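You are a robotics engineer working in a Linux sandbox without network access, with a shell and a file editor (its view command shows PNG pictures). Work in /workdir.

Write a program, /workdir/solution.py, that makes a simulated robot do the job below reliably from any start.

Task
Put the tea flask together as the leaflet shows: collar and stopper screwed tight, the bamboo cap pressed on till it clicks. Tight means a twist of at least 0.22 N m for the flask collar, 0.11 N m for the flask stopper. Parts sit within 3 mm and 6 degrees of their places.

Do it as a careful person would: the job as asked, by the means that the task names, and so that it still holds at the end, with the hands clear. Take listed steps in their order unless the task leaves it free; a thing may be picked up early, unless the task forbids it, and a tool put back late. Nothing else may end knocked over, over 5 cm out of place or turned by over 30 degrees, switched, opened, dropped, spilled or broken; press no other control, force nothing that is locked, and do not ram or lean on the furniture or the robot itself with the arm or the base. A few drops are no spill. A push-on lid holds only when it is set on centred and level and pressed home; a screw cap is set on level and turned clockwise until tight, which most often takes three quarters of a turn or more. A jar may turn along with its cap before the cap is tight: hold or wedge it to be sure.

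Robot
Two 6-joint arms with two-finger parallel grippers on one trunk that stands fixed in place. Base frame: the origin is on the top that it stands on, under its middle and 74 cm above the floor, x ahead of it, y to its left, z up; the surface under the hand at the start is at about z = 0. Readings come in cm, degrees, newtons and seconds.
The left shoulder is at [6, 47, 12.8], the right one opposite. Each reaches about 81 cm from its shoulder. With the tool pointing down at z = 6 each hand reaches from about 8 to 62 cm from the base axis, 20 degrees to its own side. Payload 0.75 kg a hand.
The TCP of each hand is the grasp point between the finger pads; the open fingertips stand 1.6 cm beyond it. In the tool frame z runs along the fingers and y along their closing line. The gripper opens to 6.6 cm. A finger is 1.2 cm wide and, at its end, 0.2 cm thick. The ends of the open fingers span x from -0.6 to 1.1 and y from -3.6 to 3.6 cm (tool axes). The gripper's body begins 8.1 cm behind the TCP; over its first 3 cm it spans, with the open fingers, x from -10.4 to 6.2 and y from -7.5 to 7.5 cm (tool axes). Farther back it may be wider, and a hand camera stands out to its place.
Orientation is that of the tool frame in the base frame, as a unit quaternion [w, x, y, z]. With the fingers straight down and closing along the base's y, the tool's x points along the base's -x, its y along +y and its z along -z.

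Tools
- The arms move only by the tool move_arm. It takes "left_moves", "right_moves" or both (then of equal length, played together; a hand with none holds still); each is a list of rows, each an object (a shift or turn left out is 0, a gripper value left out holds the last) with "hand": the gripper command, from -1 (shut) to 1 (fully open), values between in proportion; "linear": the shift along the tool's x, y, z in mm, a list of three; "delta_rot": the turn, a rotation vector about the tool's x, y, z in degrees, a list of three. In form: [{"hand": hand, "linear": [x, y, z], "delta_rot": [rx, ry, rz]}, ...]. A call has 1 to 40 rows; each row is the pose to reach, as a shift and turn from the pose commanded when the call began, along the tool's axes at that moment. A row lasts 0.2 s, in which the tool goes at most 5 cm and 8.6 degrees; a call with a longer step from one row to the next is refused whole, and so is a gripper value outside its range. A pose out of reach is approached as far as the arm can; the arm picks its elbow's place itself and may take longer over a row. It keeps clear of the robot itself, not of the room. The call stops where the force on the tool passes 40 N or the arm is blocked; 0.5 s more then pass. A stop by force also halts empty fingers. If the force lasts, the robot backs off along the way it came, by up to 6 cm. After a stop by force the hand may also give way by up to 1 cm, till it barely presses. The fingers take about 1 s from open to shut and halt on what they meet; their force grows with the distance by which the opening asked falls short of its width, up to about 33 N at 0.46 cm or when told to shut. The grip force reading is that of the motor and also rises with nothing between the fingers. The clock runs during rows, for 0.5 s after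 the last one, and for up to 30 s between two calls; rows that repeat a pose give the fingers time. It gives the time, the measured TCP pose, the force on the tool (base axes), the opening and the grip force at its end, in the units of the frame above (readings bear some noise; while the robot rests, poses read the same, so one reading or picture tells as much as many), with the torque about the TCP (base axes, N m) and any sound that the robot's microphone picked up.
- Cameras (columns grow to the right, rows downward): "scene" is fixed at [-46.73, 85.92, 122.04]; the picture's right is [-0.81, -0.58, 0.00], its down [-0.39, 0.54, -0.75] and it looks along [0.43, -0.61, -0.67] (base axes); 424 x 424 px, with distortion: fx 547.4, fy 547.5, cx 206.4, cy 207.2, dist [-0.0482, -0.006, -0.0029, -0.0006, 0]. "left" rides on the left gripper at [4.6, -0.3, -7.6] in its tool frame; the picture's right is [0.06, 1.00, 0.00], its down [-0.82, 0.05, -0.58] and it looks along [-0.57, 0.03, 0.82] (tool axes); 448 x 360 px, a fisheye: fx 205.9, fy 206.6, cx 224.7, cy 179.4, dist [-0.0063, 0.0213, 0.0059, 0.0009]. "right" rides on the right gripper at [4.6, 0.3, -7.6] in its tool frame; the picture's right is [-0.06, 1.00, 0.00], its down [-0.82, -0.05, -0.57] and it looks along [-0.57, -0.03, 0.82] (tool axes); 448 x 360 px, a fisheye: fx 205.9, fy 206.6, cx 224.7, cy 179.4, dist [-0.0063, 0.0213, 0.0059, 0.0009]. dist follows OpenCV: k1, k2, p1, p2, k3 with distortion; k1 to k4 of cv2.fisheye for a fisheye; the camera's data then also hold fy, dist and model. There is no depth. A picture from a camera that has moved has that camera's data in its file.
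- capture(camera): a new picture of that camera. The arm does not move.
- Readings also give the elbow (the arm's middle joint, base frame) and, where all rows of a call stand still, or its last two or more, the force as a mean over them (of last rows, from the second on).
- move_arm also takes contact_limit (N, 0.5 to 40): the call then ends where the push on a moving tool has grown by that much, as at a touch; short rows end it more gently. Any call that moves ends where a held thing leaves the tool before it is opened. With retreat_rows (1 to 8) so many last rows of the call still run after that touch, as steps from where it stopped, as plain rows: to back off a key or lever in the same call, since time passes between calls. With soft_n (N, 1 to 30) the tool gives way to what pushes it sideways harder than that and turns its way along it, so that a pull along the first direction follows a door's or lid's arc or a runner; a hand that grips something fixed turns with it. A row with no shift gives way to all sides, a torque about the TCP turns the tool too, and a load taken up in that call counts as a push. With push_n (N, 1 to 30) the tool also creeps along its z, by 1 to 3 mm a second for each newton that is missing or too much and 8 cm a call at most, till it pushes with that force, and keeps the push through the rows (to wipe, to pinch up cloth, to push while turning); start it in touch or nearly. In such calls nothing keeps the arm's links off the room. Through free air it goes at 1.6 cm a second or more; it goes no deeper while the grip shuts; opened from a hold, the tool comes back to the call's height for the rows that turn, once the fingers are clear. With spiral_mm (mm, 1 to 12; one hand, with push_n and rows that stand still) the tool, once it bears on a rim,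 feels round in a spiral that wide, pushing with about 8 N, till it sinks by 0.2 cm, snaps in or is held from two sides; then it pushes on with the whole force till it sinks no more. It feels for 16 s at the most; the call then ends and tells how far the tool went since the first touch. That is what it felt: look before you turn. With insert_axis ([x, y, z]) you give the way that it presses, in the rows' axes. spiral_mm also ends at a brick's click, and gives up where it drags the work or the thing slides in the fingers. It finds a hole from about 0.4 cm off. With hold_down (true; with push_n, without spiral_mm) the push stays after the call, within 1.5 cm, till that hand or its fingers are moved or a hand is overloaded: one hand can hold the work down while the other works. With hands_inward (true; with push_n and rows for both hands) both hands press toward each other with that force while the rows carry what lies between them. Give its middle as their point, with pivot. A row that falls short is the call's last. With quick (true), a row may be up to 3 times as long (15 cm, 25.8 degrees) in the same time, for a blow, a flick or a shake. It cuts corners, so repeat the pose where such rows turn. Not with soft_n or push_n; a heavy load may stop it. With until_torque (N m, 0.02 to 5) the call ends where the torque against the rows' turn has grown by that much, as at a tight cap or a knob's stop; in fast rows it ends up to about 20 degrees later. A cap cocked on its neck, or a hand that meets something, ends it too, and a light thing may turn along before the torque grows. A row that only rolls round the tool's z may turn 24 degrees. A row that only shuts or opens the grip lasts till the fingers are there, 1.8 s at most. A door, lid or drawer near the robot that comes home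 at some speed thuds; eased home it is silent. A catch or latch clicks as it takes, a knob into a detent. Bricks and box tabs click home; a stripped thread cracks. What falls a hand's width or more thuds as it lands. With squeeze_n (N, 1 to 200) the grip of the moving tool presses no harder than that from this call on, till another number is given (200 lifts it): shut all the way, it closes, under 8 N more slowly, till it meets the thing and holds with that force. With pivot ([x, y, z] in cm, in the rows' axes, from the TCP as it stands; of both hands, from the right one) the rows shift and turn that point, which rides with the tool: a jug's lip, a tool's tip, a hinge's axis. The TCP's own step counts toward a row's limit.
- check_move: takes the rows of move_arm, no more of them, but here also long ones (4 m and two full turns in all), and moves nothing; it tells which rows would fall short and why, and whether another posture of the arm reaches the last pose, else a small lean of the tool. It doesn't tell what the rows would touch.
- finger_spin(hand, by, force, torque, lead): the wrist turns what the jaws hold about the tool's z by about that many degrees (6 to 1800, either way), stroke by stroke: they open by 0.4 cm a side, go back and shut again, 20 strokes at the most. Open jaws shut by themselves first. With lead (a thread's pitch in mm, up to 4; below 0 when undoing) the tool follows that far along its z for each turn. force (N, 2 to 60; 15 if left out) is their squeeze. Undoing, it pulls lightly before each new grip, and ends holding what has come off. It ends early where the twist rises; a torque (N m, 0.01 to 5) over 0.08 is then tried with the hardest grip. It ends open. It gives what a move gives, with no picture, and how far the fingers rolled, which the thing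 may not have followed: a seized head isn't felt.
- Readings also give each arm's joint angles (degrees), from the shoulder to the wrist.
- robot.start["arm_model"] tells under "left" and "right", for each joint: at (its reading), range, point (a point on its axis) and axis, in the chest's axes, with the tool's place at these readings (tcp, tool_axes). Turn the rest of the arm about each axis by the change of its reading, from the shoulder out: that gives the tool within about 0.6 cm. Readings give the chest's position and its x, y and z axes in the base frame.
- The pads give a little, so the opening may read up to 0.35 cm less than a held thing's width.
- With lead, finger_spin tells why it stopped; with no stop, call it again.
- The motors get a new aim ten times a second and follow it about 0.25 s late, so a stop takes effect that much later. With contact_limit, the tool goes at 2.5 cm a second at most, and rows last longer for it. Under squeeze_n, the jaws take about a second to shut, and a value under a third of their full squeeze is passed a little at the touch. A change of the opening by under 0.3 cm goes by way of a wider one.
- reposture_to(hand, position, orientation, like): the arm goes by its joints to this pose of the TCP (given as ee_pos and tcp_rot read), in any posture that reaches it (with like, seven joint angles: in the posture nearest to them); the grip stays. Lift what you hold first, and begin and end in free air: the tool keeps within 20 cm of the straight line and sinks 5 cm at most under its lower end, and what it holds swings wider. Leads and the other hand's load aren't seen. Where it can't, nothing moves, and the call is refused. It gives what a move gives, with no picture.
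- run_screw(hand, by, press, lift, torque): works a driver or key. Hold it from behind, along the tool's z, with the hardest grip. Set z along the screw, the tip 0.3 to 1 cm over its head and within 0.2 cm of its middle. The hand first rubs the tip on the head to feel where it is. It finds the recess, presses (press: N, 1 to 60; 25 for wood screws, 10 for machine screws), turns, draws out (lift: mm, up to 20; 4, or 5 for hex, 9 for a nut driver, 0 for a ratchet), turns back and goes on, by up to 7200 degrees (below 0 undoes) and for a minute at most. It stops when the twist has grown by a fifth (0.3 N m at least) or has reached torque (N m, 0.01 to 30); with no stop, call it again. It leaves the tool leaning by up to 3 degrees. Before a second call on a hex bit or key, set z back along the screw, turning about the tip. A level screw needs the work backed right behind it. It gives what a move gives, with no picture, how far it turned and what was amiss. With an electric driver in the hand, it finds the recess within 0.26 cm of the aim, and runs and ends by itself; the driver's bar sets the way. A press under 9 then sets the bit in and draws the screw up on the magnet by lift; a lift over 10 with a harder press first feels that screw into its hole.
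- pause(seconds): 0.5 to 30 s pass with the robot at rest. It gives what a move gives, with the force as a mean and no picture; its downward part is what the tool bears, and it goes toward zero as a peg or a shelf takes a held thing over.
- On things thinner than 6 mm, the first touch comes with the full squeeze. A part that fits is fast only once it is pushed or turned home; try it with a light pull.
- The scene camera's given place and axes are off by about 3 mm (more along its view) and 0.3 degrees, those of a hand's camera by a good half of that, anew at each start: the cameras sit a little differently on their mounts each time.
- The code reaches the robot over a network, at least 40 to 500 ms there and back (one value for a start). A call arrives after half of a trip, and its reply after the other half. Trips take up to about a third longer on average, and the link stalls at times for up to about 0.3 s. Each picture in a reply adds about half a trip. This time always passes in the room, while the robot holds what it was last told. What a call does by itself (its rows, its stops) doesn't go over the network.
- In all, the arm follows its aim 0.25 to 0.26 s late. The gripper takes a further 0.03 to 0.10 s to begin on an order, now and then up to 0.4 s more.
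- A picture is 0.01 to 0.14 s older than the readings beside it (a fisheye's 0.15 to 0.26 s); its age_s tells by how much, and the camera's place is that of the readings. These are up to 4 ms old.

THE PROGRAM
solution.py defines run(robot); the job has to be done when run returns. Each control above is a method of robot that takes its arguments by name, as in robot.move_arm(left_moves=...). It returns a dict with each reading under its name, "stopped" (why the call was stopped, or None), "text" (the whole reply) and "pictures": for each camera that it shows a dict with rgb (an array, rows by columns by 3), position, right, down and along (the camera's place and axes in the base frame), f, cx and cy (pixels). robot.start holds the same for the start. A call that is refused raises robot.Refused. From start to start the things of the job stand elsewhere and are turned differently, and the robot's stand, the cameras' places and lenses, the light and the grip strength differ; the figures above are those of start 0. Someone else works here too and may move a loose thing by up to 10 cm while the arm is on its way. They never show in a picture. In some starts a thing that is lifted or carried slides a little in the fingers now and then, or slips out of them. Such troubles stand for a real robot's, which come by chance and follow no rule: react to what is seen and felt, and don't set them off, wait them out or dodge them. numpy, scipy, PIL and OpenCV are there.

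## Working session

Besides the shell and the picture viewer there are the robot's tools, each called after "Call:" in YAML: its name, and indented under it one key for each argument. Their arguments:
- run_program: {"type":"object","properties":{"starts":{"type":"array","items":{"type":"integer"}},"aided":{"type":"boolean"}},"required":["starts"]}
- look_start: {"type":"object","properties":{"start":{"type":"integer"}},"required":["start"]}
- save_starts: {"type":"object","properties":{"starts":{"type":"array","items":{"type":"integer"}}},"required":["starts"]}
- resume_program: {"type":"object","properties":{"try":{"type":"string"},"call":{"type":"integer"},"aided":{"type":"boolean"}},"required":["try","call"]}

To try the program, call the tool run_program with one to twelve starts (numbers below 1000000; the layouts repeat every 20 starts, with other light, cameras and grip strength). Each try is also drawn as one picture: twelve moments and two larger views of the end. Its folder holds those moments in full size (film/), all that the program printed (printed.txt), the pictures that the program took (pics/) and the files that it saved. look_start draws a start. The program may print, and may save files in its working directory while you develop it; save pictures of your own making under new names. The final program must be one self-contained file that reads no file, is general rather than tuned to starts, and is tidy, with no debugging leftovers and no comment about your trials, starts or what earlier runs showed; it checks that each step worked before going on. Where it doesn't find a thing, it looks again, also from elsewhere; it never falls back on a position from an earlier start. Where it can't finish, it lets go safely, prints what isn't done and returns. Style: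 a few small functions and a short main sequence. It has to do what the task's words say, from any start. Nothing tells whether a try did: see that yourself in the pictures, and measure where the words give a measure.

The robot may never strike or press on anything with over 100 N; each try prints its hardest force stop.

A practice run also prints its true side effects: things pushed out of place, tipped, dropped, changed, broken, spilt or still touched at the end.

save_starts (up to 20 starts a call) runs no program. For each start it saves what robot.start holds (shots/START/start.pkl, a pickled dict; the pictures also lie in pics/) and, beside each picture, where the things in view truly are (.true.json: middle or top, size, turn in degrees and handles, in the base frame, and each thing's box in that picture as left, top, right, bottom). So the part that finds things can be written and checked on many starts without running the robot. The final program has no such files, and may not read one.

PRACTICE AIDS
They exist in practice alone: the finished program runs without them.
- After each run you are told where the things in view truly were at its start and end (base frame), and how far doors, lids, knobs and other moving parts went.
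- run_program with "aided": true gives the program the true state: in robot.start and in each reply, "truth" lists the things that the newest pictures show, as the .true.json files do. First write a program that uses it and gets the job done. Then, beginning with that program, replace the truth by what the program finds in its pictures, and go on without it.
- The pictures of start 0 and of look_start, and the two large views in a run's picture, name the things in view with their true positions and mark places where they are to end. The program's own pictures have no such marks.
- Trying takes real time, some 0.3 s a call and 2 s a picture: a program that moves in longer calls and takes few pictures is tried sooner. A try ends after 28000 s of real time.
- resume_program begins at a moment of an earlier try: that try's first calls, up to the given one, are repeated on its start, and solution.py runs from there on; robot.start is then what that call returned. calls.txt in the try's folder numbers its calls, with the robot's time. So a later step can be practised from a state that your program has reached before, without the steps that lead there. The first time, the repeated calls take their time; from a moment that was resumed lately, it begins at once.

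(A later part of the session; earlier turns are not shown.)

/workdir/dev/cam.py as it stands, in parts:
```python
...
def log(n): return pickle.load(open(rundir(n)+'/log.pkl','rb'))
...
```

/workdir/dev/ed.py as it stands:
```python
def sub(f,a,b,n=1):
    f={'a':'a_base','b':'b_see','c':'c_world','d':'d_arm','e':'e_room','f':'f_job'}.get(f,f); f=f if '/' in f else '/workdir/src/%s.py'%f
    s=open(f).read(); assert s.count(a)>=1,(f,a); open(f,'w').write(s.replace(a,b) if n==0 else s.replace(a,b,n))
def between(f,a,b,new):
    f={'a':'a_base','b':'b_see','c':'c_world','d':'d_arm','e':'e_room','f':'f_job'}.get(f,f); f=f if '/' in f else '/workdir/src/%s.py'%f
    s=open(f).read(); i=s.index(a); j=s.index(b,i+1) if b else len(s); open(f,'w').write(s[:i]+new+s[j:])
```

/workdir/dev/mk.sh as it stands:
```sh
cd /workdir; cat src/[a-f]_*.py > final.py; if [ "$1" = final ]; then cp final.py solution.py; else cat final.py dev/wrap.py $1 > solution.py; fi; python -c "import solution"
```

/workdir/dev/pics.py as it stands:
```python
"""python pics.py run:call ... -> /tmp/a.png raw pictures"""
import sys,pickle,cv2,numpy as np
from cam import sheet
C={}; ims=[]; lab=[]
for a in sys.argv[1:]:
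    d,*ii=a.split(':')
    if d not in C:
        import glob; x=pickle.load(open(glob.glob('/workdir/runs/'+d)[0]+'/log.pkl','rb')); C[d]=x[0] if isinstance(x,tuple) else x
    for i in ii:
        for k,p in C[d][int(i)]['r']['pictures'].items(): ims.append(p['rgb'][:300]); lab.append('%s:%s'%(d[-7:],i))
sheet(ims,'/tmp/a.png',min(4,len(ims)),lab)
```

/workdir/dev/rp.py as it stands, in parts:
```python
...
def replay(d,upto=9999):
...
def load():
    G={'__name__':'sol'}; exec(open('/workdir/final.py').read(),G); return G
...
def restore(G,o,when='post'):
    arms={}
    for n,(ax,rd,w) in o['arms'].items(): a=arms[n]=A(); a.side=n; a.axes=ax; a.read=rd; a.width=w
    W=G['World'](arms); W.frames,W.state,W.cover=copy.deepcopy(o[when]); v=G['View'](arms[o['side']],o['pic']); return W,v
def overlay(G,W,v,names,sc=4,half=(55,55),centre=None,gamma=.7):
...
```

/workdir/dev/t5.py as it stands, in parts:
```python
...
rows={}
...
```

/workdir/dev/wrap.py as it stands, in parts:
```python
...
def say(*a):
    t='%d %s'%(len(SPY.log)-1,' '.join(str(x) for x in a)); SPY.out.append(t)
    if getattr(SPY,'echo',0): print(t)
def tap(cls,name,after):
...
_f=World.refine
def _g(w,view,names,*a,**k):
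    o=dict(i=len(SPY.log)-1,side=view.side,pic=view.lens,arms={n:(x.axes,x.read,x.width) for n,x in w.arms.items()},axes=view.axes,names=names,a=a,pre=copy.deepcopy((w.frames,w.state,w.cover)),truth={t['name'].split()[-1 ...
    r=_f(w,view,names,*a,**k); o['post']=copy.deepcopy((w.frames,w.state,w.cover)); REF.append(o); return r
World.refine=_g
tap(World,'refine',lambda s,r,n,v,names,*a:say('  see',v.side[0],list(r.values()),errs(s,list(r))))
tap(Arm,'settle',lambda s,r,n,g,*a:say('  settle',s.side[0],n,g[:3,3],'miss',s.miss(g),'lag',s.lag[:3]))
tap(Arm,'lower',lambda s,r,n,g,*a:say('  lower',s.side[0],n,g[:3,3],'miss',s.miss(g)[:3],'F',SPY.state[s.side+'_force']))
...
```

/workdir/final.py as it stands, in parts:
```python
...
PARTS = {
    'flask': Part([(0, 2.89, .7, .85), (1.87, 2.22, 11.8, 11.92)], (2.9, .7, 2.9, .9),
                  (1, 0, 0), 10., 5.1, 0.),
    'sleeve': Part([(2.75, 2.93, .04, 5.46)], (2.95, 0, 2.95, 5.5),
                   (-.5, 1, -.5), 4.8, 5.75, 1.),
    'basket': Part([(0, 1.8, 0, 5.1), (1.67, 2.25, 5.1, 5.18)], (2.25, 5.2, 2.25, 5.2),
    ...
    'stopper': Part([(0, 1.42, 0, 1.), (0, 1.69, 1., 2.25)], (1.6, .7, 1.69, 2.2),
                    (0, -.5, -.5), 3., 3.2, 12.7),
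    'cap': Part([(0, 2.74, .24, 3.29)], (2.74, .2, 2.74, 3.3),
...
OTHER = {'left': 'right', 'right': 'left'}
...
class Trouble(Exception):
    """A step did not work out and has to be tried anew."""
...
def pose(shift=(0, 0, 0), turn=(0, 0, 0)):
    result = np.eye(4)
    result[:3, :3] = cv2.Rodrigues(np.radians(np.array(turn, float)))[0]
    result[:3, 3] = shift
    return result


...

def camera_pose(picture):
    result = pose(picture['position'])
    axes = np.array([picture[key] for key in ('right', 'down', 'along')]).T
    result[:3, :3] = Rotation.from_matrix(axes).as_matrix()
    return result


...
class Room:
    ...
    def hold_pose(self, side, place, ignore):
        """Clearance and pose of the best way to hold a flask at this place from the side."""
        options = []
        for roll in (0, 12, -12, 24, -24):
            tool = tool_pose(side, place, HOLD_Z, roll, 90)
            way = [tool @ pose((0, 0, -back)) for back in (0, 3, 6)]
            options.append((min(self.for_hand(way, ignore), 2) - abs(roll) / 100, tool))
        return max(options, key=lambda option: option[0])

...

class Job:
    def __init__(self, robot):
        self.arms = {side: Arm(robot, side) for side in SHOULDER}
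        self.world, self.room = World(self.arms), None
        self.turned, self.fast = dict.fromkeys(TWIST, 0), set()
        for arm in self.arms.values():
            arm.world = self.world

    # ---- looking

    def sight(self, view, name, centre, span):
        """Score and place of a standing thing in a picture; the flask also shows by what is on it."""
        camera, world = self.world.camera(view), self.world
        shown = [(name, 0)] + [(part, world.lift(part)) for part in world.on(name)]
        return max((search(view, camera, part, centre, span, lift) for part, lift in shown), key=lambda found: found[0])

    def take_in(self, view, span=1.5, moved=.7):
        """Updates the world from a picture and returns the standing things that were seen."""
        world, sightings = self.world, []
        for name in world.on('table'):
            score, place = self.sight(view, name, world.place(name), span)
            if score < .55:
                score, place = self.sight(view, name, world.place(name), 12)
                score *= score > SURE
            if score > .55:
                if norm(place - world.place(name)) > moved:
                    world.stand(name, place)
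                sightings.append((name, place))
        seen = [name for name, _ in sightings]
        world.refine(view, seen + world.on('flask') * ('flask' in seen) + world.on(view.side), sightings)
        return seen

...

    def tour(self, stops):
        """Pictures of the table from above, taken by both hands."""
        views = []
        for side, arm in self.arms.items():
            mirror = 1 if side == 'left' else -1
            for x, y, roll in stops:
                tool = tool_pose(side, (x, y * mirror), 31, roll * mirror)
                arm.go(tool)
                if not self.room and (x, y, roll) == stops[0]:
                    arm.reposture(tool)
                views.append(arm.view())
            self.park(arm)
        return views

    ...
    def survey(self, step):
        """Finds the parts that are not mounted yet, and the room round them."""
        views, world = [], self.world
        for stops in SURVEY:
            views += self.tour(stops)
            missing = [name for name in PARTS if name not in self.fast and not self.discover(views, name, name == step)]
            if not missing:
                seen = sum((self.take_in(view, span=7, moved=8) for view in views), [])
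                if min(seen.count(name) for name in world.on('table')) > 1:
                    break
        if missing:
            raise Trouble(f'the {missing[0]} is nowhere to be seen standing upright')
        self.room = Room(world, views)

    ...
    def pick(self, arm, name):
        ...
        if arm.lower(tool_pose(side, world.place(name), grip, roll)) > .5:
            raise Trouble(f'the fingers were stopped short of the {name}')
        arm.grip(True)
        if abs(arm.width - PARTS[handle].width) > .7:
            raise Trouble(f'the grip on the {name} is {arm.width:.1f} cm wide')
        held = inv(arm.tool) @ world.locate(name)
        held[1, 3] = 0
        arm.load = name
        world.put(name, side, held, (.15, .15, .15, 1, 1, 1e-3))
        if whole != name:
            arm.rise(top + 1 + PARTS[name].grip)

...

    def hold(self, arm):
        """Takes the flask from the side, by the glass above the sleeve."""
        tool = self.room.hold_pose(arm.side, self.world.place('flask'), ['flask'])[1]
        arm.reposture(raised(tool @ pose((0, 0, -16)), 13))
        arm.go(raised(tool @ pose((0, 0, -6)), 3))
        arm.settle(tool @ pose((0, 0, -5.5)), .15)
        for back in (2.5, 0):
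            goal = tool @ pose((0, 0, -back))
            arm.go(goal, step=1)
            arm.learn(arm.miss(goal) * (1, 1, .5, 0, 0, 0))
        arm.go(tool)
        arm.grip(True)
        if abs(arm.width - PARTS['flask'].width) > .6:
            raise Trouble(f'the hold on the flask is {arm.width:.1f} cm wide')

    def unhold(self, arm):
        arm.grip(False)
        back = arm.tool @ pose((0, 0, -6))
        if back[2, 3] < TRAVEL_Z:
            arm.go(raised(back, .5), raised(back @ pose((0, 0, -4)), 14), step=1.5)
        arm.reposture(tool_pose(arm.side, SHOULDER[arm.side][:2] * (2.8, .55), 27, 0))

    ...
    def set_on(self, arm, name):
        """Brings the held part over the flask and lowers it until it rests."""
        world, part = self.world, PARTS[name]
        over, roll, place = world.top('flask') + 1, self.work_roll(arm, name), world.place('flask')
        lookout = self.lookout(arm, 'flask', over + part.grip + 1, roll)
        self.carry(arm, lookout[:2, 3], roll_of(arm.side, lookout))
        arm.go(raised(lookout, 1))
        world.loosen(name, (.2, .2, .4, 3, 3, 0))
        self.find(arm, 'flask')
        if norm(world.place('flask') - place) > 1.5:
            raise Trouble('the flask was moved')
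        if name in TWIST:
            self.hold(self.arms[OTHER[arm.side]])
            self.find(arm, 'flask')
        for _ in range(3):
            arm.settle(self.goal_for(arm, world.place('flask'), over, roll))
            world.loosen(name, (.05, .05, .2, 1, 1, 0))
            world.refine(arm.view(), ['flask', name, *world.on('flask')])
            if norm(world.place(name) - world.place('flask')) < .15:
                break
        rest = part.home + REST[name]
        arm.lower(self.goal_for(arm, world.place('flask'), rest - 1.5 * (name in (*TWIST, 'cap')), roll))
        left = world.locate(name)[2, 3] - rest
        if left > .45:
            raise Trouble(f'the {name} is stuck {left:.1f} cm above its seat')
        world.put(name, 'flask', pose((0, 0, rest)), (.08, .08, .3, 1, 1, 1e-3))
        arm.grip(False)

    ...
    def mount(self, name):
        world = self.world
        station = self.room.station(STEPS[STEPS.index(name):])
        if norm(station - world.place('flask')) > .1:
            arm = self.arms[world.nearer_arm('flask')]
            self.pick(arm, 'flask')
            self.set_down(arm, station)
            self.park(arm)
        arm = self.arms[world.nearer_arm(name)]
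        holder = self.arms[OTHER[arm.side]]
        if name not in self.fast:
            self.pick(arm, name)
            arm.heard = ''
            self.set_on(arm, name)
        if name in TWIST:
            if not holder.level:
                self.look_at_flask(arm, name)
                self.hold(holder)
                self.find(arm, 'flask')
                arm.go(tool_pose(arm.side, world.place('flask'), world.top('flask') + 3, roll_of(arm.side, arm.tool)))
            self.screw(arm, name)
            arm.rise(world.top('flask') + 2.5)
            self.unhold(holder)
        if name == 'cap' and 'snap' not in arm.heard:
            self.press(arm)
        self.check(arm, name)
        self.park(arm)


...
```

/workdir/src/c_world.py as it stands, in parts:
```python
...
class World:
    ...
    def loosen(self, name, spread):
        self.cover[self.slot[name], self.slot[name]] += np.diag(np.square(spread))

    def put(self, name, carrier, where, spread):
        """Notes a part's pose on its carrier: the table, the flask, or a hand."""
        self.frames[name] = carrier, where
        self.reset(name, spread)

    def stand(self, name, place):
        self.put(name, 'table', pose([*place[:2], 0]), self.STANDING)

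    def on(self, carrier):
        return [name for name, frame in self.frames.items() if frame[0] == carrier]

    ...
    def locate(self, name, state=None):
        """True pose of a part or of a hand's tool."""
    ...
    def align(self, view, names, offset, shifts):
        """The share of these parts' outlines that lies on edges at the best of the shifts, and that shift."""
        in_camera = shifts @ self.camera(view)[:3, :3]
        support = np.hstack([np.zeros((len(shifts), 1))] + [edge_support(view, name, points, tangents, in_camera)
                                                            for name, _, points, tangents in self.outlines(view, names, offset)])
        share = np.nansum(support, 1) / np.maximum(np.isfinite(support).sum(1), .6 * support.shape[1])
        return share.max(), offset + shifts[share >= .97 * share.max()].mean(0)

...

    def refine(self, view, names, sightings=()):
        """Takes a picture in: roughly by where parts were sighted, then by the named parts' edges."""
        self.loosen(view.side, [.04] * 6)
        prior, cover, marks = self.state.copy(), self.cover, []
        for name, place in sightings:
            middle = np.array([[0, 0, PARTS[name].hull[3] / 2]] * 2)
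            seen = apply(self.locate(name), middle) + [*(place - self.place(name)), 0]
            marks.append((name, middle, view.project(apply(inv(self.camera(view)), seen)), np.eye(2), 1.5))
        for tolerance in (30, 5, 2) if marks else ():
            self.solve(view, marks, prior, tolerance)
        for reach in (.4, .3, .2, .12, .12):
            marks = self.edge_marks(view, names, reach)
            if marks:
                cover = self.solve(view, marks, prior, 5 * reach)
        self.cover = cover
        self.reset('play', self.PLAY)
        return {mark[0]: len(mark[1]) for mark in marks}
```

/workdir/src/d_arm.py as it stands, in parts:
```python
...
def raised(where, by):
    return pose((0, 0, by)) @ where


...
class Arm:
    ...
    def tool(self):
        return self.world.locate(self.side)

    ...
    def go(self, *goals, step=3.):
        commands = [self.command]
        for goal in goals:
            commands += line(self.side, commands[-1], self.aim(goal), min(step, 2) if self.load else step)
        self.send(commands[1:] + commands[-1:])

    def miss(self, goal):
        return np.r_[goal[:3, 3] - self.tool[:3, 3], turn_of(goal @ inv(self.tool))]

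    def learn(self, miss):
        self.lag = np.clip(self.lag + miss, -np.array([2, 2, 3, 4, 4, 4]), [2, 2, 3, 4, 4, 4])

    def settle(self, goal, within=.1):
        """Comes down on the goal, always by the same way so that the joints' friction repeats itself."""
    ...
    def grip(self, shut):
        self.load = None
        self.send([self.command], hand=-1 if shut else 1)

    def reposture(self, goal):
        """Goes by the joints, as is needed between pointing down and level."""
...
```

```bash
cd /workdir/dev; python - <<'E'
from ed import *
sub('/workdir/dev/rp.py',"v=G['View'](arms[o['side']],o['pic']);","v=G['View'](arms[o['side']],o['pic']); v.axes=o['axes'];")
between('f',"    def take_in","    def tour","""    def spot(self, view, name):
        \"\"\"Where a standing thing shows in a picture by both colour and outline; None if it does not.\"\"\"
        world, expected, options = self.world, self.world.place(name), []
        for span, need in ((1.2, .2), (12, .45)):
            score, place = self.sight(view, name, expected, span)
            offset = np.array([*(place - expected), 0]) * (span > 2)
            share, shift = world.align(view, [name, *world.on(name)], offset, NEARBY)
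            options.append((score * share - need, expected + shift[:2]))
            if score * share > .6:
                break
        merit, place = max(options, key=lambda option: option[0])
        return place if merit > 0 else None

    def take_in(self, view, moved=.7):
        \"\"\"Updates the world from a picture and returns the standing things that were seen.\"\"\"
        world = self.world
        sightings = {name: place for name in world.on('table') if (place := self.spot(view, name)) is not None}
        for name, place in sightings.items():
            if norm(place - world.place(name)) > moved:
                world.stand(name, place)
        world.refine(view, sightings)
        return list(sightings)

    def find(self, arm, name):
        self.world.loosen(name, (.3, .3, 0, 0, 0, 0))
        view = arm.view()
        self.watch_load(arm, view)
        if name not in self.take_in(view):
            raise Trouble(f'the {name} is not where it was')

    def track(self, arm):
        \"\"\"Refines the flask and the held part from a picture in which the hands hide much of the flask.\"\"\"
        world, view = self.world, arm.view()
        self.watch_load(arm, view)
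        share, shift = world.align(view, ['flask', *world.on('flask')], np.zeros(3), NEARBY)
        if share < (.25 if self.arms[OTHER[arm.side]].level else .55):
            raise Trouble('the flask is not where it was')
        world.loosen('flask', (*abs(shift[:2]), 0, 0, 0, 0))
        world.refine(view, {'flask': world.place('flask') + shift[:2]})

    def watch_load(self, arm, view):
        \"\"\"Follows a part that has slid in the fingers.\"\"\"
        if arm.load:
            world = self.world
            share, shift = world.align(view, [arm.load], np.zeros(3), SLIDES @ arm.tool[:3, :3].T)
            if share < .4:
                raise Trouble(f'the {arm.load} sits askew in the fingers')
            if norm(shift) > .3:
                world.put(arm.load, arm.side, inv(arm.tool) @ pose(shift) @ world.locate(arm.load), world.HELD)
            world.loosen(arm.load, (.05, .05, .2, 1.5, 1.5, 0))

""")
sub('f',"self.take_in(view, span=7, moved=8)","self.take_in(view, moved=8)")
sub('f',"(.15, .15, .15, 1, 1, 1e-3))","world.HELD)")
sub('c',"    PLAY =","    HELD = (.2, .2, .3, 2, 2, 1e-3)\n    PLAY =")
sub('f',"""        world.loosen(name, (.2, .2, .4, 3, 3, 0))
""","")
sub('f',"""            self.hold(self.arms[OTHER[arm.side]])
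            self.find(arm, 'flask')
""","""            self.hold(self.arms[OTHER[arm.side]])
            self.track(arm)
""")
sub('f',"""            world.loosen(name, (.05, .05, .2, 1, 1, 0))
            world.refine(arm.view(), ['flask', name, *world.on('flask')])
""","""            self.track(arm)
""")
sub('f',"""                self.hold(holder)
                self.find(arm, 'flask')
""","""                self.hold(holder)
                self.track(arm)
""")
sub('c','''    def refine(self, view, names, sightings=()):
        """Takes a picture in: roughly by where parts were sighted, then by the named parts' edges."""
''','''    def refine(self, view, sightings):
        """Takes a picture in: roughly by where things were sighted, then by their edges and those of the load."""
        names = [part for name in sightings for part in (name, *self.on(name))] + self.on(view.side)
''')
sub('c',"for name, place in sightings:","for name, place in sightings.items():")
sub('c',"for reach in (.4, .3, .2, .12, .12):","for reach in (.3, .2, .12, .12):")
sub('a',"""def camera_pose(""","""def box(*axes):
    \"\"\"All points of a lattice, given the (first, last, step) of each axis.\"\"\"
    return np.stack(np.meshgrid(*(np.arange(a, b + 1e-6, step) for a, b, step in axes)), -1).reshape(-1, len(axes))


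def camera_pose(""")
sub('f',"""class Job:
""","""NEARBY = box((-1.05, 1.05, .15), (-1.05, 1.05, .15), (0, 0, 1))  # shifts of a thing on the table
SLIDES = box((-1.2, 1.2, .08), (-.16, .16, .08), (-.6, 2.4, .12))  # and of a thing in the fingers


class Job:
""")
W='/workdir/dev/wrap.py'
sub(W,"def _g(w,view,names,*a,**k):\n","def _g(w,view,sg,*a,**k):\n    names=[p for n in sg for p in (n,*w.on(n))]+w.on(view.side)\n")
sub(W,"r=_f(w,view,names,*a,**k)","r=_f(w,view,sg,*a,**k)")
sub(W,"tap(Arm,'settle'","tap(World,'align',lambda s,r,n,v,names,o,sh:len(sh)>1000 and (r[0]<.7 or norm(r[1])>.25) and say('  inhand',names,'%.2f'%r[0],r[1]))\ntap(Arm,'settle'")
E
sh mk.sh; cat > t6.py <<'E'
import sys,glob,numpy as np; from rp import *
np.set_printoptions(precision=2,suppress=True,linewidth=200)
G=load(); rows={}
for d in sys.argv[1:]:
  for o in replay(d):
    W,v=restore(G,o,'pre')
    for n in W.on(v.side):
        T=W.locate(v.side); sh,sf=W.align(v,[n],np.zeros(3),G['SLIDES']@T[:3,:3].T)
        t=o['truth'].get(n); c=G['apply'](W.locate(n),np.array([0,0,{'flask':6,'sleeve':2.8,'basket':2.7,'collar':1.45,'stopper':1.2,'cap':1.7}[n]]))
        rows.setdefault(n,[]).append('%.2f%s'%(sh,(sf@T[:3,:3]).round(1)))
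for k in rows: print(k,' '.join(rows[k]))
E
python t6.py ../runs/016_* ../runs/015_start1; python t5.py ../runs/016_* | grep far
```

```text
sleeve 0.79[ 0.   0.1 -0.1] 0.68[0. 0. 0.] 0.98[-0.   0.2  0. ] 0.98[-0.1 -0.   0. ] 0.97[-0.1 -0.1 -0.1] 0.97[ 0. -0.  0.] 0.93[-0.1 -0.1  0.3] 0.92[ 0.  -0.   0.2] 0.95[ 0. -0. -0.] 0.98[-0.  -0.  -0.1] 0.98[ 0.   0.  -0.1]
basket 0.69[ 0.1  0.1 -0.1] 0.81[-0.   0.   0.1] 0.73[ 0.1  0.1 -0.3] 0.78[ 0.   0.  -0.1] 0.83[ 0.   0.1 -0.2] 0.84[-0.   0.   0.1] 0.79[ 0. -0. -0.] 0.78[ 0.   0.  -0.1] 0.79[0. 0. 0.] 0.81[-0.1 -0.   0.1] 0.79[-0.1  0.   0.1]
collar 0.95[ 0.  -0.1  0.1] 0.94[ 0.  -0.1 -0.6] 0.89[-0.1 -0.   0.2] 0.98[0.  0.1 0.1] 0.98[ 0.1  0.  -0.6] 0.89[-0.1  0.   0.1] 0.89[-0.2  0.   0.1] 0.98[-0.2 -0.1  0.2] 0.98[ 0.1 -0.1 -0.1] 0.87[-0.2  0.   0.2] 0.98[0.2 0.1 0.1] 0.98[-0. -0.  0.] 0.93[-0.1 -0.   0.1] 0.94[-0.1  0.   0.1] 0.94[-0.1 -0.   0.1]
stopper 0.90[-0.2 -0.   0.2] 0.86[-0.   0.  -0.5] 0.54[-0.2 -0.   0.2] 0.96[ 0.  -0.1  0.1] 0.91[ 0.1 -0.1 -0.3] 0.61[-0.2  0.   0.4] 0.94[-0.2 -0.1  0.3] 0.93[-0.1 -0.   0.1] 0.68[-0.2 -0.1  0.3]
cap 0.93[0. 0. 0.] 0.93[ 0.  -0.   0.1] 0.97[0.  0.  0.2] 0.97[-0.  0.  0.]
basket0far   26 share [0.01 0.05 0.99] err [0.07 1.48] false [0.18 0.5 ] colour [0.   0.88] err [0.1 2. ] slv [0.   0.88] ('_start2', 34)
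cap0far      57 share [0.35 0.78 0.98] err [0.06 0.65] false [0.29 0.66] colour [0.   0.86] err [0.1  1.89] slv [0.   0.86] ('_start2', 34)
collar0far   25 share [0.08 0.35 0.98] err [0.11 1.48] false [0.41 0.7 ] colour [0.03 0.87] err [0.18 2.  ] slv [0.03 0.87] ('_start0', 18)
flask0far    27 share [0.5  0.74 0.95] err [0.07 0.3 ] false [0.19 0.31] colour [0.62 0.82] err [0.1  0.22] slv [0.62 0.82] ('_start4', 17)
flask3far    24 share [0.66 0.75 0.77] err [0.15 0.45] false [0.16 0.34] colour [0.74 0.79] err [0.32 0.81] slv [0.74 0.77] ('_start0', 239)
flask4far    6 share [0.17 0.22 0.63] err [0.12 0.24] false [0.21 0.25] colour [0.24 0.98] err [0.2  1.97] slv [0.01 0.71] ('_start4', 367)
sleeve0far   24 share [0.05 0.19 0.83] err [0.08 0.86] false [0.12 0.5 ] colour [0.01 0.77] err [0.1  1.49] slv [0.01 0.77] ('_start2', 34)
stopper0far  52 share [0.16 0.86 0.98] err [0.14 1.48] false [0.39 0.92] colour [0.   0.99] err [0.1 1.9] slv [0.   0.99] ('_start2', 34)
```

```bash
cd /workdir/dev; python - <<'E'
from ed import *
sub('a',"(0, -.5, -.5)","(.6, -.5, -.5)")
E
sh mk.sh; python t6.py ../runs/016_* ../runs/015_start1 | grep stopper
```

```text
stopper 0.91[-0.2  0.   0.3] 0.86[-0.1  0.1 -0.4] 0.87[-0.1  0.   0.3] 0.97[ 0.  -0.1  0.1] 0.92[ 0.1 -0.1 -0.3] 0.95[-0.1 -0.   0.2] 0.95[-0.3 -0.1  0.4] 0.95[-0.2 -0.1  0.4] 0.93[-0.2 -0.1  0.3]
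```

Call:
run_program:
  starts: [3,0,5,6,7,8,9,10]
  aided: true

```text
start 3: the program ran to its end; ended at 634 s after 398 calls; force stops 0; side effects: none; picture: runs/017_start3/film.png
truly, at the start (base frame, cm): glass flask middle [28.4, -5.4, 6.0], turned 42.0 degrees; grip sleeve middle [36.8, 26.7, 2.8], turned -46.0 degrees; leaf basket middle [29.2, -26.5, 2.7], turned -71.0 degrees; flask collar middle [20.6, 11.2, 1.5], turned -91.0 degrees; flask stopper middle [38.0, -3.6, 1.2], turned 161.0 degrees; bamboo flask cap middle [24.0, 20.7, 1.7], turned -14.0 degrees; tea flask leaflet middle [52.1, -6.8, 13.3], turned -89.0 degrees
truly, at the end (base frame, cm): glass flask middle [27.6, 0.3, 6.0], turned 45.0 degrees; grip sleeve middle [27.7, 0.3, 3.8], turned -76.0 degrees; leaf basket middle [27.6, 0.4, 9.5], turned -51.0 degrees; flask collar middle [27.6, 0.3, 12.2], turned -101.0 degrees; bamboo flask cap middle [27.6, 0.3, 14.2], turned -27.0 degrees; dark wedge middle [31.2, 46.0, 1.9], turned -100.0 degrees; press block middle [23.0, 52.0, 3.1], turned -96.0 degrees; short mould wall middle [32.0, 55.0, 1.8], turned -10.0 degrees; long mould wall middle [40.0, 50.5, 3.6], turned -93.0 degrees
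real 583

start 0: the program ran to its end; ended at 639 s after 372 calls; force stops 0; side effects: none; picture: runs/017_start0/film.png
truly, at the start (base frame, cm): glass flask middle [21.0, 9.6, 6.0], turned 135.0 degrees; grip sleeve middle [17.0, -2.9, 2.8], turned 36.0 degrees; leaf basket middle [27.7, -7.0, 2.7], turned 118.0 degrees; flask collar middle [38.7, 8.4, 1.5], turned -30.0 degrees; flask stopper middle [32.6, -18.0, 1.2], turned 54.0 degrees; bamboo flask cap middle [14.5, -17.3, 1.7], turned -179.0 degrees; tea flask leaflet middle [48.2, -22.8, 13.3], turned -94.0 degrees; dark wedge middle [31.2, 26.0, 1.9], turned -100.0 degrees; press block middle [23.0, 32.0, 3.1], turned -96.0 degrees; long mould wall middle [40.0, 30.5, 3.6], turned -93.0 degrees; short mould wall middle [32.0, 35.0, 1.8], turned -10.0 degrees
truly, at the end (base frame, cm): glass flask middle [24.6, 1.7, 6.0], turned 134.0 degrees; grip sleeve middle [24.6, 1.8, 3.8], turned -138.0 degrees; leaf basket middle [24.5, 1.7, 9.5], turned -146.0 degrees; flask collar middle [24.6, 1.7, 12.2], turned -56.0 degrees; bamboo flask cap middle [24.6, 1.7, 14.2], turned 175.0 degrees; press block middle [23.0, 32.0, 3.1], turned -96.0 degrees; dark wedge middle [31.2, 26.0, 1.9], turned -100.0 degrees; short mould wall middle [32.0, 35.0, 1.8], turned -10.0 degrees; long mould wall middle [40.0, 30.5, 3.6], turned -93.0 degrees; tea flask leaflet middle [48.2, -22.8, 13.3], turned -94.0 degrees; iron mould bed middle [31.0, 51.0, 1.9], turned -90.0 degrees
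real 592

start 5: the program ran to its end; ended at 898 s after 517 calls; force stops 0; side effects: none; picture: runs/017_start5/film.png
truly, at the start (base frame, cm): glass flask middle [11.3, -10.9, 6.0], turned 118.0 degrees; grip sleeve middle [4.0, 13.5, 2.8], turned 136.0 degrees; leaf basket middle [16.6, 22.5, 2.7], turned 48.0 degrees; flask collar middle [22.1, 16.1, 1.5], turned -125.0 degrees; flask stopper middle [31.4, 17.9, 1.2], turned 148.0 degrees; bamboo flask cap middle [14.3, 9.8, 1.7], turned 173.0 degrees; tea flask leaflet middle [42.5, -3.1, 13.3], turned -126.0 degrees
truly, at the end (base frame, cm): glass flask middle [17.6, 1.3, 6.0], turned -177.0 degrees; grip sleeve middle [17.6, 1.4, 3.8], turned -134.0 degrees; leaf basket middle [17.6, 1.3, 9.5], turned 107.0 degrees; flask collar middle [17.6, 1.3, 12.2], turned -102.0 degrees; bamboo flask cap middle [17.6, 1.3, 14.2], turned 96.0 degrees; tea flask leaflet middle [42.5, -3.1, 13.3], turned -126.0 degrees
Mounting the collar: the flask is not where it was
Mounting the collar: the flask is not where it was
real 770

start 6: the program ran to its end; ended at 735 s after 410 calls; force stops 0; side effects: none; picture: runs/017_start6/film.png
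truly, at the start (base frame, cm): glass flask middle [22.8, -16.7, 6.0], turned 66.0 degrees; grip sleeve middle [14.0, 15.1, 2.8], turned 157.0 degrees; leaf basket middle [19.3, -3.0, 2.7], turned -27.0 degrees; flask collar middle [31.6, 15.4, 1.5], turned -92.0 degrees; flask stopper middle [34.3, -6.9, 1.2], turned -105.0 degrees; bamboo flask cap middle [26.7, 5.6, 1.7], turned -131.0 degrees; long mould wall middle [35.0, 55.5, 3.6], turned -93.0 degrees; dark wedge middle [26.2, 51.0, 1.9], turned -100.0 degrees; short mould wall middle [27.0, 60.0, 1.8], turned -10.0 degrees; press block middle [18.0, 57.0, 3.1], turned -96.0 degrees; iron mould bed middle [26.0, 76.0, 1.9], turned -90.0 degrees; brick mould leaflet middle [54.4, 76.0, 13.3], turned -90.0 degrees; steel lock bar middle [37.5, 78.0, 0.5], turned -2.0 degrees
truly, at the end (base frame, cm): glass flask middle [18.6, 0.7, 6.0], turned 95.0 degrees; grip sleeve middle [18.7, 0.7, 3.8], turned 80.0 degrees; flask collar middle [18.6, 0.7, 12.2], turned -119.0 degrees; bamboo flask cap middle [18.6, 0.7, 14.2], turned 142.0 degrees; dark wedge middle [26.2, 51.0, 1.9], turned -100.0 degrees; press block middle [18.0, 57.0, 3.1], turned -96.0 degrees; long mould wall middle [35.0, 55.5, 3.6], turned -93.0 degrees; short mould wall middle [27.0, 60.0, 1.8], turned -10.0 degrees
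real 648

start 7: the program ran to its end; ended at 689 s after 369 calls; force stops 0; side effects: none; picture: runs/017_start7/film.png
truly, at the start (base frame, cm): glass flask middle [19.1, -29.6, 6.0], turned 26.0 degrees; grip sleeve middle [23.3, 19.8, 2.8], turned -64.0 degrees; leaf basket middle [33.0, -18.4, 2.7], turned 16.0 degrees; flask collar middle [37.7, 26.2, 1.5], turned -121.0 degrees; flask stopper middle [32.2, -8.9, 1.2], turned 18.0 degrees; bamboo flask cap middle [30.6, 8.9, 1.7], turned -143.0 degrees; long mould wall middle [40.0, 50.5, 3.6], turned -93.0 degrees; dark wedge middle [31.1, 46.0, 1.9], turned -100.0 degrees; short mould wall middle [32.0, 55.0, 1.8], turned -10.0 degrees; press block middle [23.0, 52.0, 3.1], turned -96.0 degrees; brick mould leaflet middle [59.3, 71.0, 13.3], turned -90.0 degrees; iron mould bed middle [31.0, 71.0, 1.9], turned -90.0 degrees; steel lock bar middle [42.5, 73.0, 0.5], turned -2.0 degrees
truly, at the end (base frame, cm): glass flask middle [18.3, -3.6, 6.0], turned 48.0 degrees; grip sleeve middle [18.4, -3.7, 3.8], turned -87.0 degrees; leaf basket middle [18.3, -3.6, 9.5], turned 31.0 degrees; flask collar middle [18.3, -3.6, 12.2], turned -169.0 degrees; bamboo flask cap middle [18.3, -3.6, 14.2], turned -161.0 degrees; dark wedge middle [31.1, 46.0, 1.9], turned -100.0 degrees; press block middle [23.0, 52.0, 3.1], turned -96.0 degrees; short mould wall middle [32.0, 55.0, 1.8], turned -10.0 degrees; long mould wall middle [40.0, 50.5, 3.6], turned -93.0 degrees
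real 622

start 8: the program ran to its end; ended at 603 s after 395 calls; force stops 0; side effects: none; picture: runs/017_start8/film.png
truly, at the start (base frame, cm): glass flask middle [22.1, -7.1, 6.0], turned -67.0 degrees; grip sleeve middle [24.5, 24.6, 2.8], turned 29.0 degrees; leaf basket middle [25.5, 9.7, 2.7], turned 160.0 degrees; flask collar middle [39.0, 4.7, 1.5], turned 80.0 degrees; flask stopper middle [27.6, -20.1, 1.2], turned -104.0 degrees; bamboo flask cap middle [36.5, -8.1, 1.7], turned -61.0 degrees; tea flask leaflet middle [55.1, 10.5, 13.3], turned -88.0 degrees
truly, at the end (base frame, cm): glass flask middle [18.7, -2.6, 6.0], turned -64.0 degrees; grip sleeve middle [18.7, -2.7, 3.8], turned 3.0 degrees; leaf basket middle [18.7, -2.7, 9.5], turned 147.0 degrees; flask collar middle [18.7, -2.6, 12.2], turned -58.0 degrees; flask stopper middle [18.7, -2.6, 13.9], turned 94.0 degrees; bamboo flask cap middle [18.7, -2.6, 14.2], turned -39.0 degrees; dark wedge middle [31.1, 51.0, 1.9], turned -100.0 degrees; press block middle [23.0, 57.0, 3.1], turned -96.0 degrees
Mounting the stopper: the stopper was moved
real 544

start 9: the program ran to its end; ended at 609 s after 278 calls; force stops 0; side effects: flask collar on the floor; picture: runs/017_start9/film.png
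truly, at the start (base frame, cm): glass flask middle [7.8, -14.6, 6.0], turned 47.0 degrees; grip sleeve middle [20.5, -9.6, 2.8], turned -49.0 degrees; leaf basket middle [34.1, -6.6, 2.7], turned 1.0 degrees; flask collar middle [18.1, 12.4, 1.5], turned 82.0 degrees; flask stopper middle [19.6, 1.5, 1.2], turned 58.0 degrees; bamboo flask cap middle [32.8, 13.5, 1.7], turned -1.0 degrees; long mould wall middle [40.0, 50.5, 3.6], turned -93.0 degrees; dark wedge middle [31.2, 46.0, 1.9], turned -100.0 degrees; short mould wall middle [32.0, 55.0, 1.8], turned -10.0 degrees; press block middle [23.0, 52.0, 3.1], turned -96.0 degrees; brick mould leaflet middle [59.4, 71.0, 13.3], turned -90.0 degrees; iron mould bed middle [31.0, 71.0, 1.9], turned -90.0 degrees; steel lock bar middle [42.5, 73.0, 0.5], turned -2.0 degrees; tea flask leaflet middle [56.8, 10.1, 13.3], turned -84.0 degrees
truly, at the end (base frame, cm): glass flask middle [28.2, 0.4, 6.0], turned 25.0 degrees; grip sleeve middle [28.2, 0.5, 3.8], turned -88.0 degrees; leaf basket middle [28.1, 0.4, 9.5], turned 74.0 degrees; flask stopper middle [19.2, 1.0, 1.2], turned 62.0 degrees; bamboo flask cap middle [32.8, 13.5, 1.7], turned -1.0 degrees; press block middle [23.0, 52.0, 3.1], turned -96.0 degrees; dark wedge middle [31.2, 46.0, 1.9], turned -100.0 degrees; short mould wall middle [32.0, 55.0, 1.8], turned -10.0 degrees; long mould wall middle [40.0, 50.5, 3.6], turned -93.0 degrees
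Mounting the collar: the collar left the fingers
Mounting the collar: the collar is nowhere to be seen standing upright
Mounting the collar: the collar is nowhere to be seen standing upright
Mounting the collar: the collar is nowhere to be seen standing upright
Mounting the collar: the collar is nowhere to be seen standing upright
Not done: collar, stopper, cap
real 456

start 10: the program ran to its end; ended at 591 s after 402 calls; force stops 0; side effects: none; picture: runs/017_start10/film.png
truly, at the start (base frame, cm): glass flask middle [29.3, 0.5, 6.0], turned 32.0 degrees; grip sleeve middle [17.1, 8.2, 2.8], turned 139.0 degrees; leaf basket middle [20.3, -16.7, 2.7], turned -45.0 degrees; flask collar middle [16.3, -2.7, 1.5], turned -100.0 degrees; flask stopper middle [38.3, -11.1, 1.2], turned -83.0 degrees; bamboo flask cap middle [29.2, -14.4, 1.7], turned -27.0 degrees; tea flask leaflet middle [53.9, -5.9, 13.3], turned -91.0 degrees
truly, at the end (base frame, cm): glass flask middle [27.3, 0.4, 6.0], turned 29.0 degrees; grip sleeve middle [27.3, 0.3, 3.8], turned 145.0 degrees; flask collar middle [27.3, 0.4, 12.2], turned -121.0 degrees; flask stopper middle [27.3, 0.4, 13.9], turned 112.0 degrees; bamboo flask cap middle [27.3, 0.4, 14.2], turned -11.0 degrees; dark wedge middle [31.2, 46.0, 1.9], turned -100.0 degrees; press block middle [23.0, 52.0, 3.1], turned -96.0 degrees; short mould wall middle [32.0, 55.0, 1.8], turned -10.0 degrees; long mould wall middle [40.0, 50.5, 3.6], turned -93.0 degrees
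Mounting the basket: the basket is not where it was
real 551
```

```bash
cd /workdir; for s in 9 5 10 8; do echo == $s; grep -m2 -B7 -A2 TROUBLE runs/017_start$s/trace.txt | cut -c1-170; done; grep -h inhand runs/017_*/trace.txt | cut -c1-80 | awk '{print $3,$4}' | sort | uniq -c | sort -k2 | awk '{printf "%s%s ",$2,$3}'; echo; grep -h "!!" runs/017_*/trace.txt | cut -c1-120
```

```text
== 9
141   inhand ['collar'] 0.98 [-0.1  -0.16 -0.24]
141   see l [11, 56, 96, 55, 44] fla[ 0.07 -0.06  0.  ] sle[ 0.03 -0.02  0.14]t0.3/0 z1.14 bas[ 0.02 -0.1   0.2 ]t0.7/0 z7.00 sto[ 0.09 -0.03  0.02] col[ 0.06 -0.17 -0.05
145   settle r 2 [25.92 -4.73  8.8 ] miss [-0.11  0.06  0.    0.07  0.09 -0.01] lag [0.23 0.26 0.6 ]
149   grip r 4.92 [28.18  0.32  8.65]
149 HOLD [] 8 calls t=250
150   see l [22, 96, 44] sle[ 0.1  -0.11  0.14]t0.3/0 z1.14 bas[ 0.08 -0.08  0.19]t0.7/0 z6.99 col[ 0.07 -0.2  -0.06]t1.6/3 z13.40
151 !! {'stopped': 'stopped in row 7 (left hand): the held thing left the tool; the commanded pose is now the measured one'}
151 TROUBLE in settle the collar left the fingers
152 !! {'heard': 'thud, thud'}
158 LET_GO [] 7 calls t=269
186 TROUBLE in survey the collar is nowhere to be seen standing upright
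188 LET_GO [] 2 calls t=356
216 TROUBLE in survey the collar is nowhere to be seen standing upright
== 5
153   grip l 5.31 [21.81 16.04  2.18]
153 PICK ['collar'] 14 calls t=281
153   route [[21.8, 16.0, 10.2], [23.5, 8.4, 10.2], [25.2, 0.8, 10.2]]
157   see l [96, 55, 37, 38] bas[ 0.17 -0.24  0.18]t0.3/0 z6.98 sle[ 0.19 -0.21  0.16]t0.5/0 z1.16 sto[-0.28  0.13  0.01] col[ 0.04  0.02 -0.11]t2.0/2 z13.34
164   settle r 5 [15.33 -7.79  8.8 ] miss [-0.06 -0.07 -0.14 -0.23 -0.18 -0.13] lag [0.03 0.36 0.52]
168   grip r 5.18 [18.03 -2.81  8.77]
168 HOLD [] 11 calls t=311
169 TROUBLE in set_on the flask is not where it was
169   route [[24.8, 1.0, 16.1], [25.4, 4.5, 16.1], [26.0, 8.0, 16.1]]
173   settle l 3 [25.97  8.11  3.79] miss [-0.   -0.06 -0.17 -0.06 -0.32  0.26] lag [ 0.16 -0.06  0.23]
--
212   grip l 5.37 [25.81  7.95  2.24]
212 PICK ['collar'] 14 calls t=405
212   route [[25.8, 8.0, 10.3], [25.5, 5.4, 10.3], [25.1, 2.8, 10.3]]
216   see l [96, 57, 21, 38] bas[ 0.15 -0.23  0.19]t0.4/0 z6.99 sle[ 0.16 -0.25  0.2 ]t0.4/0 z1.20 sto[-0.25  0.1   0.02] col[ 0.01 -0.01 -0.03]t2.3/2 z12.92
221   settle r 3 [15.29 -5.87  8.8 ] miss [ 0.08  0.06 -0.1  -0.15  0.04 -0.16] lag [-0.    0.39  0.65]
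225   grip r 5.11 [17.93 -0.87  8.7 ]
225 HOLD [] 9 calls t=430
226 TROUBLE in set_on the flask is not where it was
226   route [[24.7, 3.0, 15.8], [25.3, 5.5, 15.8], [26.0, 8.0, 15.8]]
230   settle l 3 [25.94  8.    3.8 ] miss [ 0.15 -0.06 -0.06 -0.05 -0.38 -0.02] lag [0.   0.01 0.18]
== 10
83   see l [96, 75, 58] fla[ 0.09 -0.23  0.  ] sle[ 0.11 -0.2   0.13]t0.9/0 z1.13 col[ 0.08 -0.1  -0.08]
83 CHECK ['sleeve'] 3 calls t=133
85 MOUNT ['sleeve'] 67 calls t=138
85 station basket [26.79 -0.03] 2.0
87   see r [96, 51, 30] bas[ 0.08 -0.16  0.04] col[ 0.12 -0.09 -0.09] cap[ 0.09 -0.2  -0.04]
91   settle r 3 [ 20.38 -16.86   7.68] miss [-0.08 -0.03  0.03 -0.09 -0.01  0.06] lag [0.11 0.12 0.03]
92   see r [36, 32] col[ 0.16 -0.08 -0.09] cap[ 0.13 -0.18 -0.03]
92 TROUBLE in pick the basket is not where it was
95 LET_GO [] 3 calls t=155
109   see l [63, 36, 47, 62] fla[ 0.23 -0.23 -0.  ] sle[ 0.24 -0.21  0.18]t1.1/0 z1.18 bas[ 0.17 -0.3   0.  ] col[ 0.25 -0.06 -0.05]
== 8
236   see l [53, 61] sle[-0.44  0.02  0.19]t0.3/0 z1.19 col[-0.42  0.06  0.05]t0.5/0 z10.80
236 CHECK ['collar'] 2 calls t=353
238 MOUNT ['collar'] 118 calls t=357
238 station stopper [18.01 -2.67] 2.0
240   see r [57, 44, 58] sle[-0.36  0.07  0.19]t0.3/0 z1.19 col[-0.31  0.1  -0.02]t0.2/0 z10.73 sto[-0.19  0.22  0.  ]
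244   settle r 3 [ 27.41 -19.88   4.75] miss [-0.02  0.02  0.02 -0.11  0.03  0.17] lag [0.09 0.01 0.01]
245   see r [66] sto[-0.24 -0.02 -0.  ]
245 TROUBLE in pick the stopper was moved
248 LET_GO [] 3 calls t=378
262   see l [16, 56, 62, 68] fla[-0.2   0.07  0.  ] sle[-0.25  0.05  0.18]t0.3/0 z1.18 col[-0.2   0.09 -0.03]t0.2/0 z10.72 sto[ 0.15 -0.2  -0.  ]
['basket']0.66 ['basket']0.67 ['basket']0.68 ['basket']0.72 ['basket']0.79 ['cap']0.98 ['collar']0.98 ['sleeve']0.66 ['sleeve']0.87 ['sleeve']0.98 ['stopper']0.87 ['stopper']0.92 ['stopper']0.94 ['stopper']0.95 ['stopper']0.96 ['stopper']0.97 
365 !! {'heard': 'snap'}
395 !! {'heard': 'snap'}
391 !! {'heard': 'snap'}
509 !! {'heard': 'snap'}
403 !! {'heard': 'snap'}
362 !! {'heard': 'snap'}
387 !! {'heard': 'snap'}
151 !! {'stopped': 'stopped in row 7 (left hand): the held thing left the tool; the commanded pose is now the measured o
152 !! {'heard': 'thud, thud'}
```

```bash
cd /workdir/dev; python pics.py 017_start9:141:150 017_start5:157:169:216:226 017_start10:92 017_start8:245; python - <<'E'
import pickle,numpy as np
np.set_printoptions(precision=1,suppress=True,linewidth=200)
for d,k,a,b in (('017_start9','left',136,153),('016_start4','right',346,351)):
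  L=pickle.load(open('../runs/%s/log.pkl'%d,'rb'))[0]
  for i in range(a,b):
    r=L[i]['r']
    if 'left_ee_pos' in r:
        m=L[i]['k'].get(k+'_moves'); print(i,r['time_s'],list(L[i]['k'])[0],m and len(m),r[k+'_ee_pos'],r[k+'_gripper_width'],r[k+'_grasp_force'])
for d in (5,):
  L=pickle.load(open('../runs/017_start%d/log.pkl'%d,'rb'))[0]
  for i in (157,169,216,226): print(i,[(t['name'][-6:],t['centre']) for t in L[i]['r']['truth'] if 'glass' in t['name'] or 'basket' in t['name']])
  for i in range(158,169): r=L[i]['r']; print(i,r['right_ee_pos'],r['right_force'],r['right_gripper_width'])
E
grep "PICK\|SET_ON\|SET_DOWN" ../runs/017_start9/trace.txt
```

```text
136 226.3 left_moves 2 [18.28, 12.84, 2.55] 6.61 0.1
137 228.1 left_moves 1 [18.28, 12.79, 2.48] 5.33 25.7
138 230.1 left_moves 7 [18.18, 13.11, 10.31] 5.3 25.2
139 232.2 left_moves 7 [20.36, 4.68, 10.5] 5.3 25.6
140 233.9 left_moves 5 [20.67, 4.47, 15.68] 5.3 25.9
142 238.2 hand None [20.69, 4.4, 15.91] 5.3 25.8
143 240.1 right_moves None [20.7, 4.39, 15.97] 5.3 25.1
144 242.0 right_moves None [20.71, 4.37, 16.03] 5.3 25.2
145 244.3 right_moves None [20.72, 4.36, 16.08] 5.3 25.6
146 245.9 right_moves None [20.72, 4.36, 16.11] 5.3 25.6
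147 247.4 right_moves None [20.73, 4.36, 16.14] 5.3 26.3
148 248.5 right_moves None [20.73, 4.36, 16.16] 5.3 25.5
149 250.3 right_moves None [20.75, 4.36, 16.22] 5.3 26.1
151 252.8 left_moves 14 [25.4, 2.32, 16.37] 0.0 17.6
152 254.5 left_moves 1 [25.23, 2.31, 16.4] 6.56 0.2
346 580.1 right_moves 2 [21.23, -9.11, 2.76] 6.59 0.0
347 581.0 right_moves 1 [21.18, -9.18, 2.42] 6.59 0.1
348 582.9 right_moves 1 [21.18, -9.19, 2.38] 5.33 21.5
349 585.4 right_moves 9 [21.1, -9.08, 11.13] 0.01 16.3
350 586.5 left_moves None [21.1, -9.11, 10.99] 0.01 16.5
157 [(' flask', [17.6, -2.7, 6.0]), ('basket', [17.6, -2.6, 9.5])]
169 [(' flask', [17.5, -0.8, 6.0]), ('basket', [17.5, -0.9, 9.5])]
216 [(' flask', [17.5, -0.7, 6.0]), ('basket', [17.5, -0.7, 9.5])]
226 [(' flask', [17.4, 1.2, 6.0]), ('basket', [17.4, 1.1, 9.5])]
158 [10.55, -17.05, 21.5] [-1.0, 8.1, -1.7] 6.55
159 [12.19, -7.07, 11.09] [-0.6, -5.8, 6.0] 6.55
160 [13.79, -6.92, 6.84] [-0.6, -6.3, 7.3] 6.55
161 [14.52, -6.79, 7.16] [-0.7, -5.0, 6.3] 6.55
162 [14.35, -6.71, 7.24] [-0.5, -4.4, 6.6] 6.55
163 [14.01, -6.64, 7.1] [0.4, -4.1, 7.4] 6.55
164 [14.24, -6.59, 7.36] [0.8, -1.7, 6.5] 6.55
165 [15.39, -3.98, 7.09] [-1.1, -7.3, 4.8] 6.56
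166 [16.65, -1.91, 7.19] [-2.3, -7.2, 4.6] 6.56
167 [16.75, -1.72, 7.17] [-1.3, -6.1, 2.6] 6.57
168 [16.9, -1.7, 7.18] [0.3, -4.3, 1.8] 5.18
33 PICK ['flask'] 16 calls t=58
40 SET_DOWN [] 7 calls t=71
56 PICK ['sleeve'] 14 calls t=97
79 SET_ON ['sleeve'] 23 calls t=132
99 PICK ['basket'] 15 calls t=165
117 SET_ON ['basket'] 18 calls t=192
137 PICK ['collar'] 15 calls t=228
```

View /tmp/a.png

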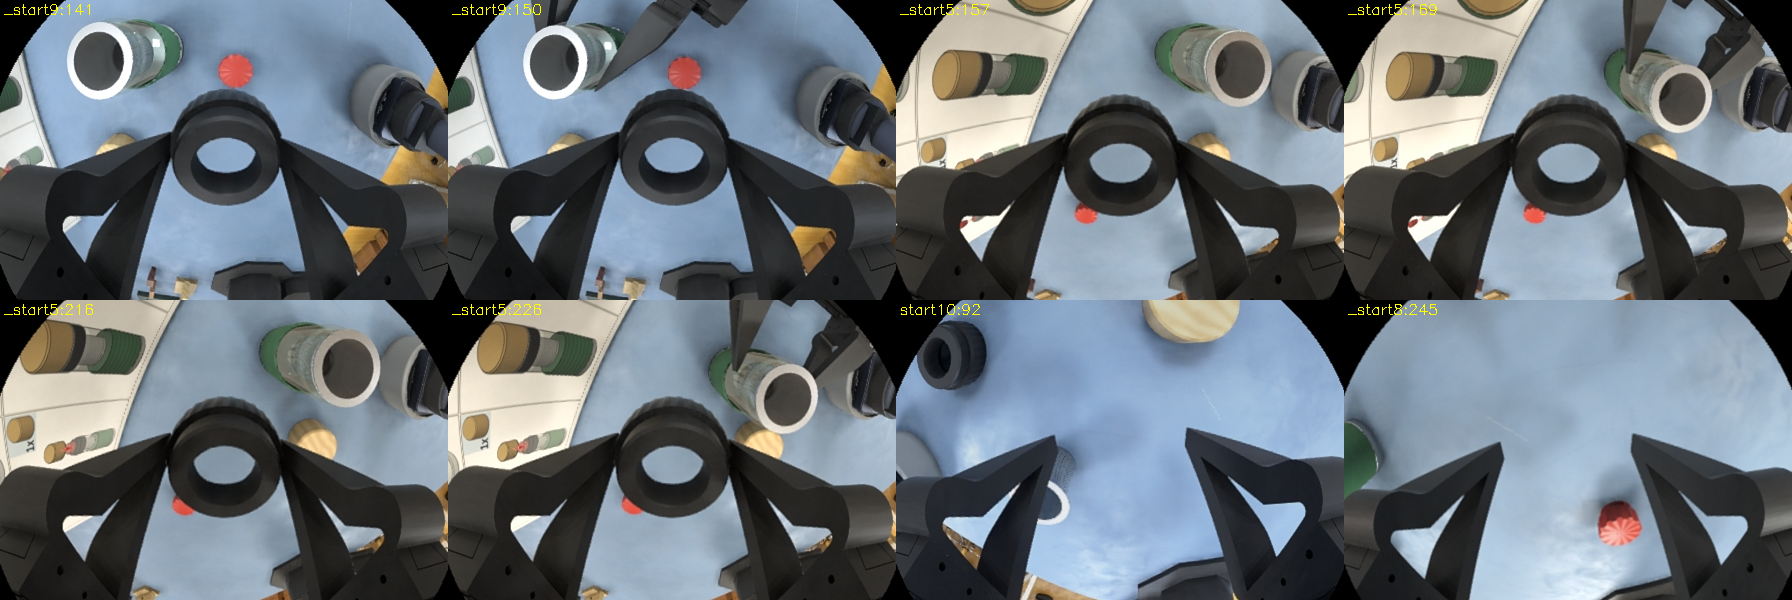

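```bash
cd /workdir/dev; python - <<'E'
from ed import *
between('f',"    def hold(","    def unhold","""    def hold(self, arm):
        \"\"\"Takes the flask from the side, by the glass above the sleeve.\"\"\"
        planned = tool = self.room.hold_pose(arm.side, self.world.place('flask'), ['flask'])[1]
        arm.reposture(raised(tool @ pose((0, 0, -16)), 13))
        arm.go(raised(tool @ pose((0, 0, -7)), 3))
        for back, within in ((7, .5), (5.5, .15)):
            arm.settle(tool @ pose((0, 0, -back)), within)
            share, shift = self.world.align(arm.view(), ['sleeve'], np.zeros(3), AROUND)
            if share < .5:
                raise Trouble('the flask is not in front of the holding hand')
            tool = pose(shift) @ planned
        for back in (2.5, 0):
            goal = tool @ pose((0, 0, -back))
            arm.go(goal, step=1)
            arm.learn(arm.miss(goal) * (1, 1, .5, 0, 0, 0))
        arm.go(tool)
        arm.grip(True)
        if abs(arm.width - PARTS['flask'].width) > .6:
            raise Trouble(f'the hold on the flask is {arm.width:.1f} cm wide')

""")
sub('f',"SLIDES =","AROUND = box((-2.4, 2.4, .15), (-2.4, 2.4, .15), (-1.5, 1.5, .15))  # of the flask, seen from the side\nSLIDES =")
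sub('e',"for back in (0, 3, 6)]","for back in (0, 3.5, 7)]")
W='/workdir/dev/wrap.py'
sub(W,"len(sh)>1000 and (r[0]<.7 or norm(r[1])>.25) and say('  inhand',names,'%.2f'%r[0],r[1]))","len(sh)>1000 and (r[0]<.6 or norm(r[1])>.45 or len(sh)>9000) and say('  inhand' if len(sh)<9000 else '  side',names,'%.2f'%r[0],r[1]))")
sub(W,"tap(Arm,'settle'","tap(Job,'hold',lambda s,r,n,a:0)\ntap(Arm,'settle'")
E
sh mk.sh
```

```text
(no output)
```

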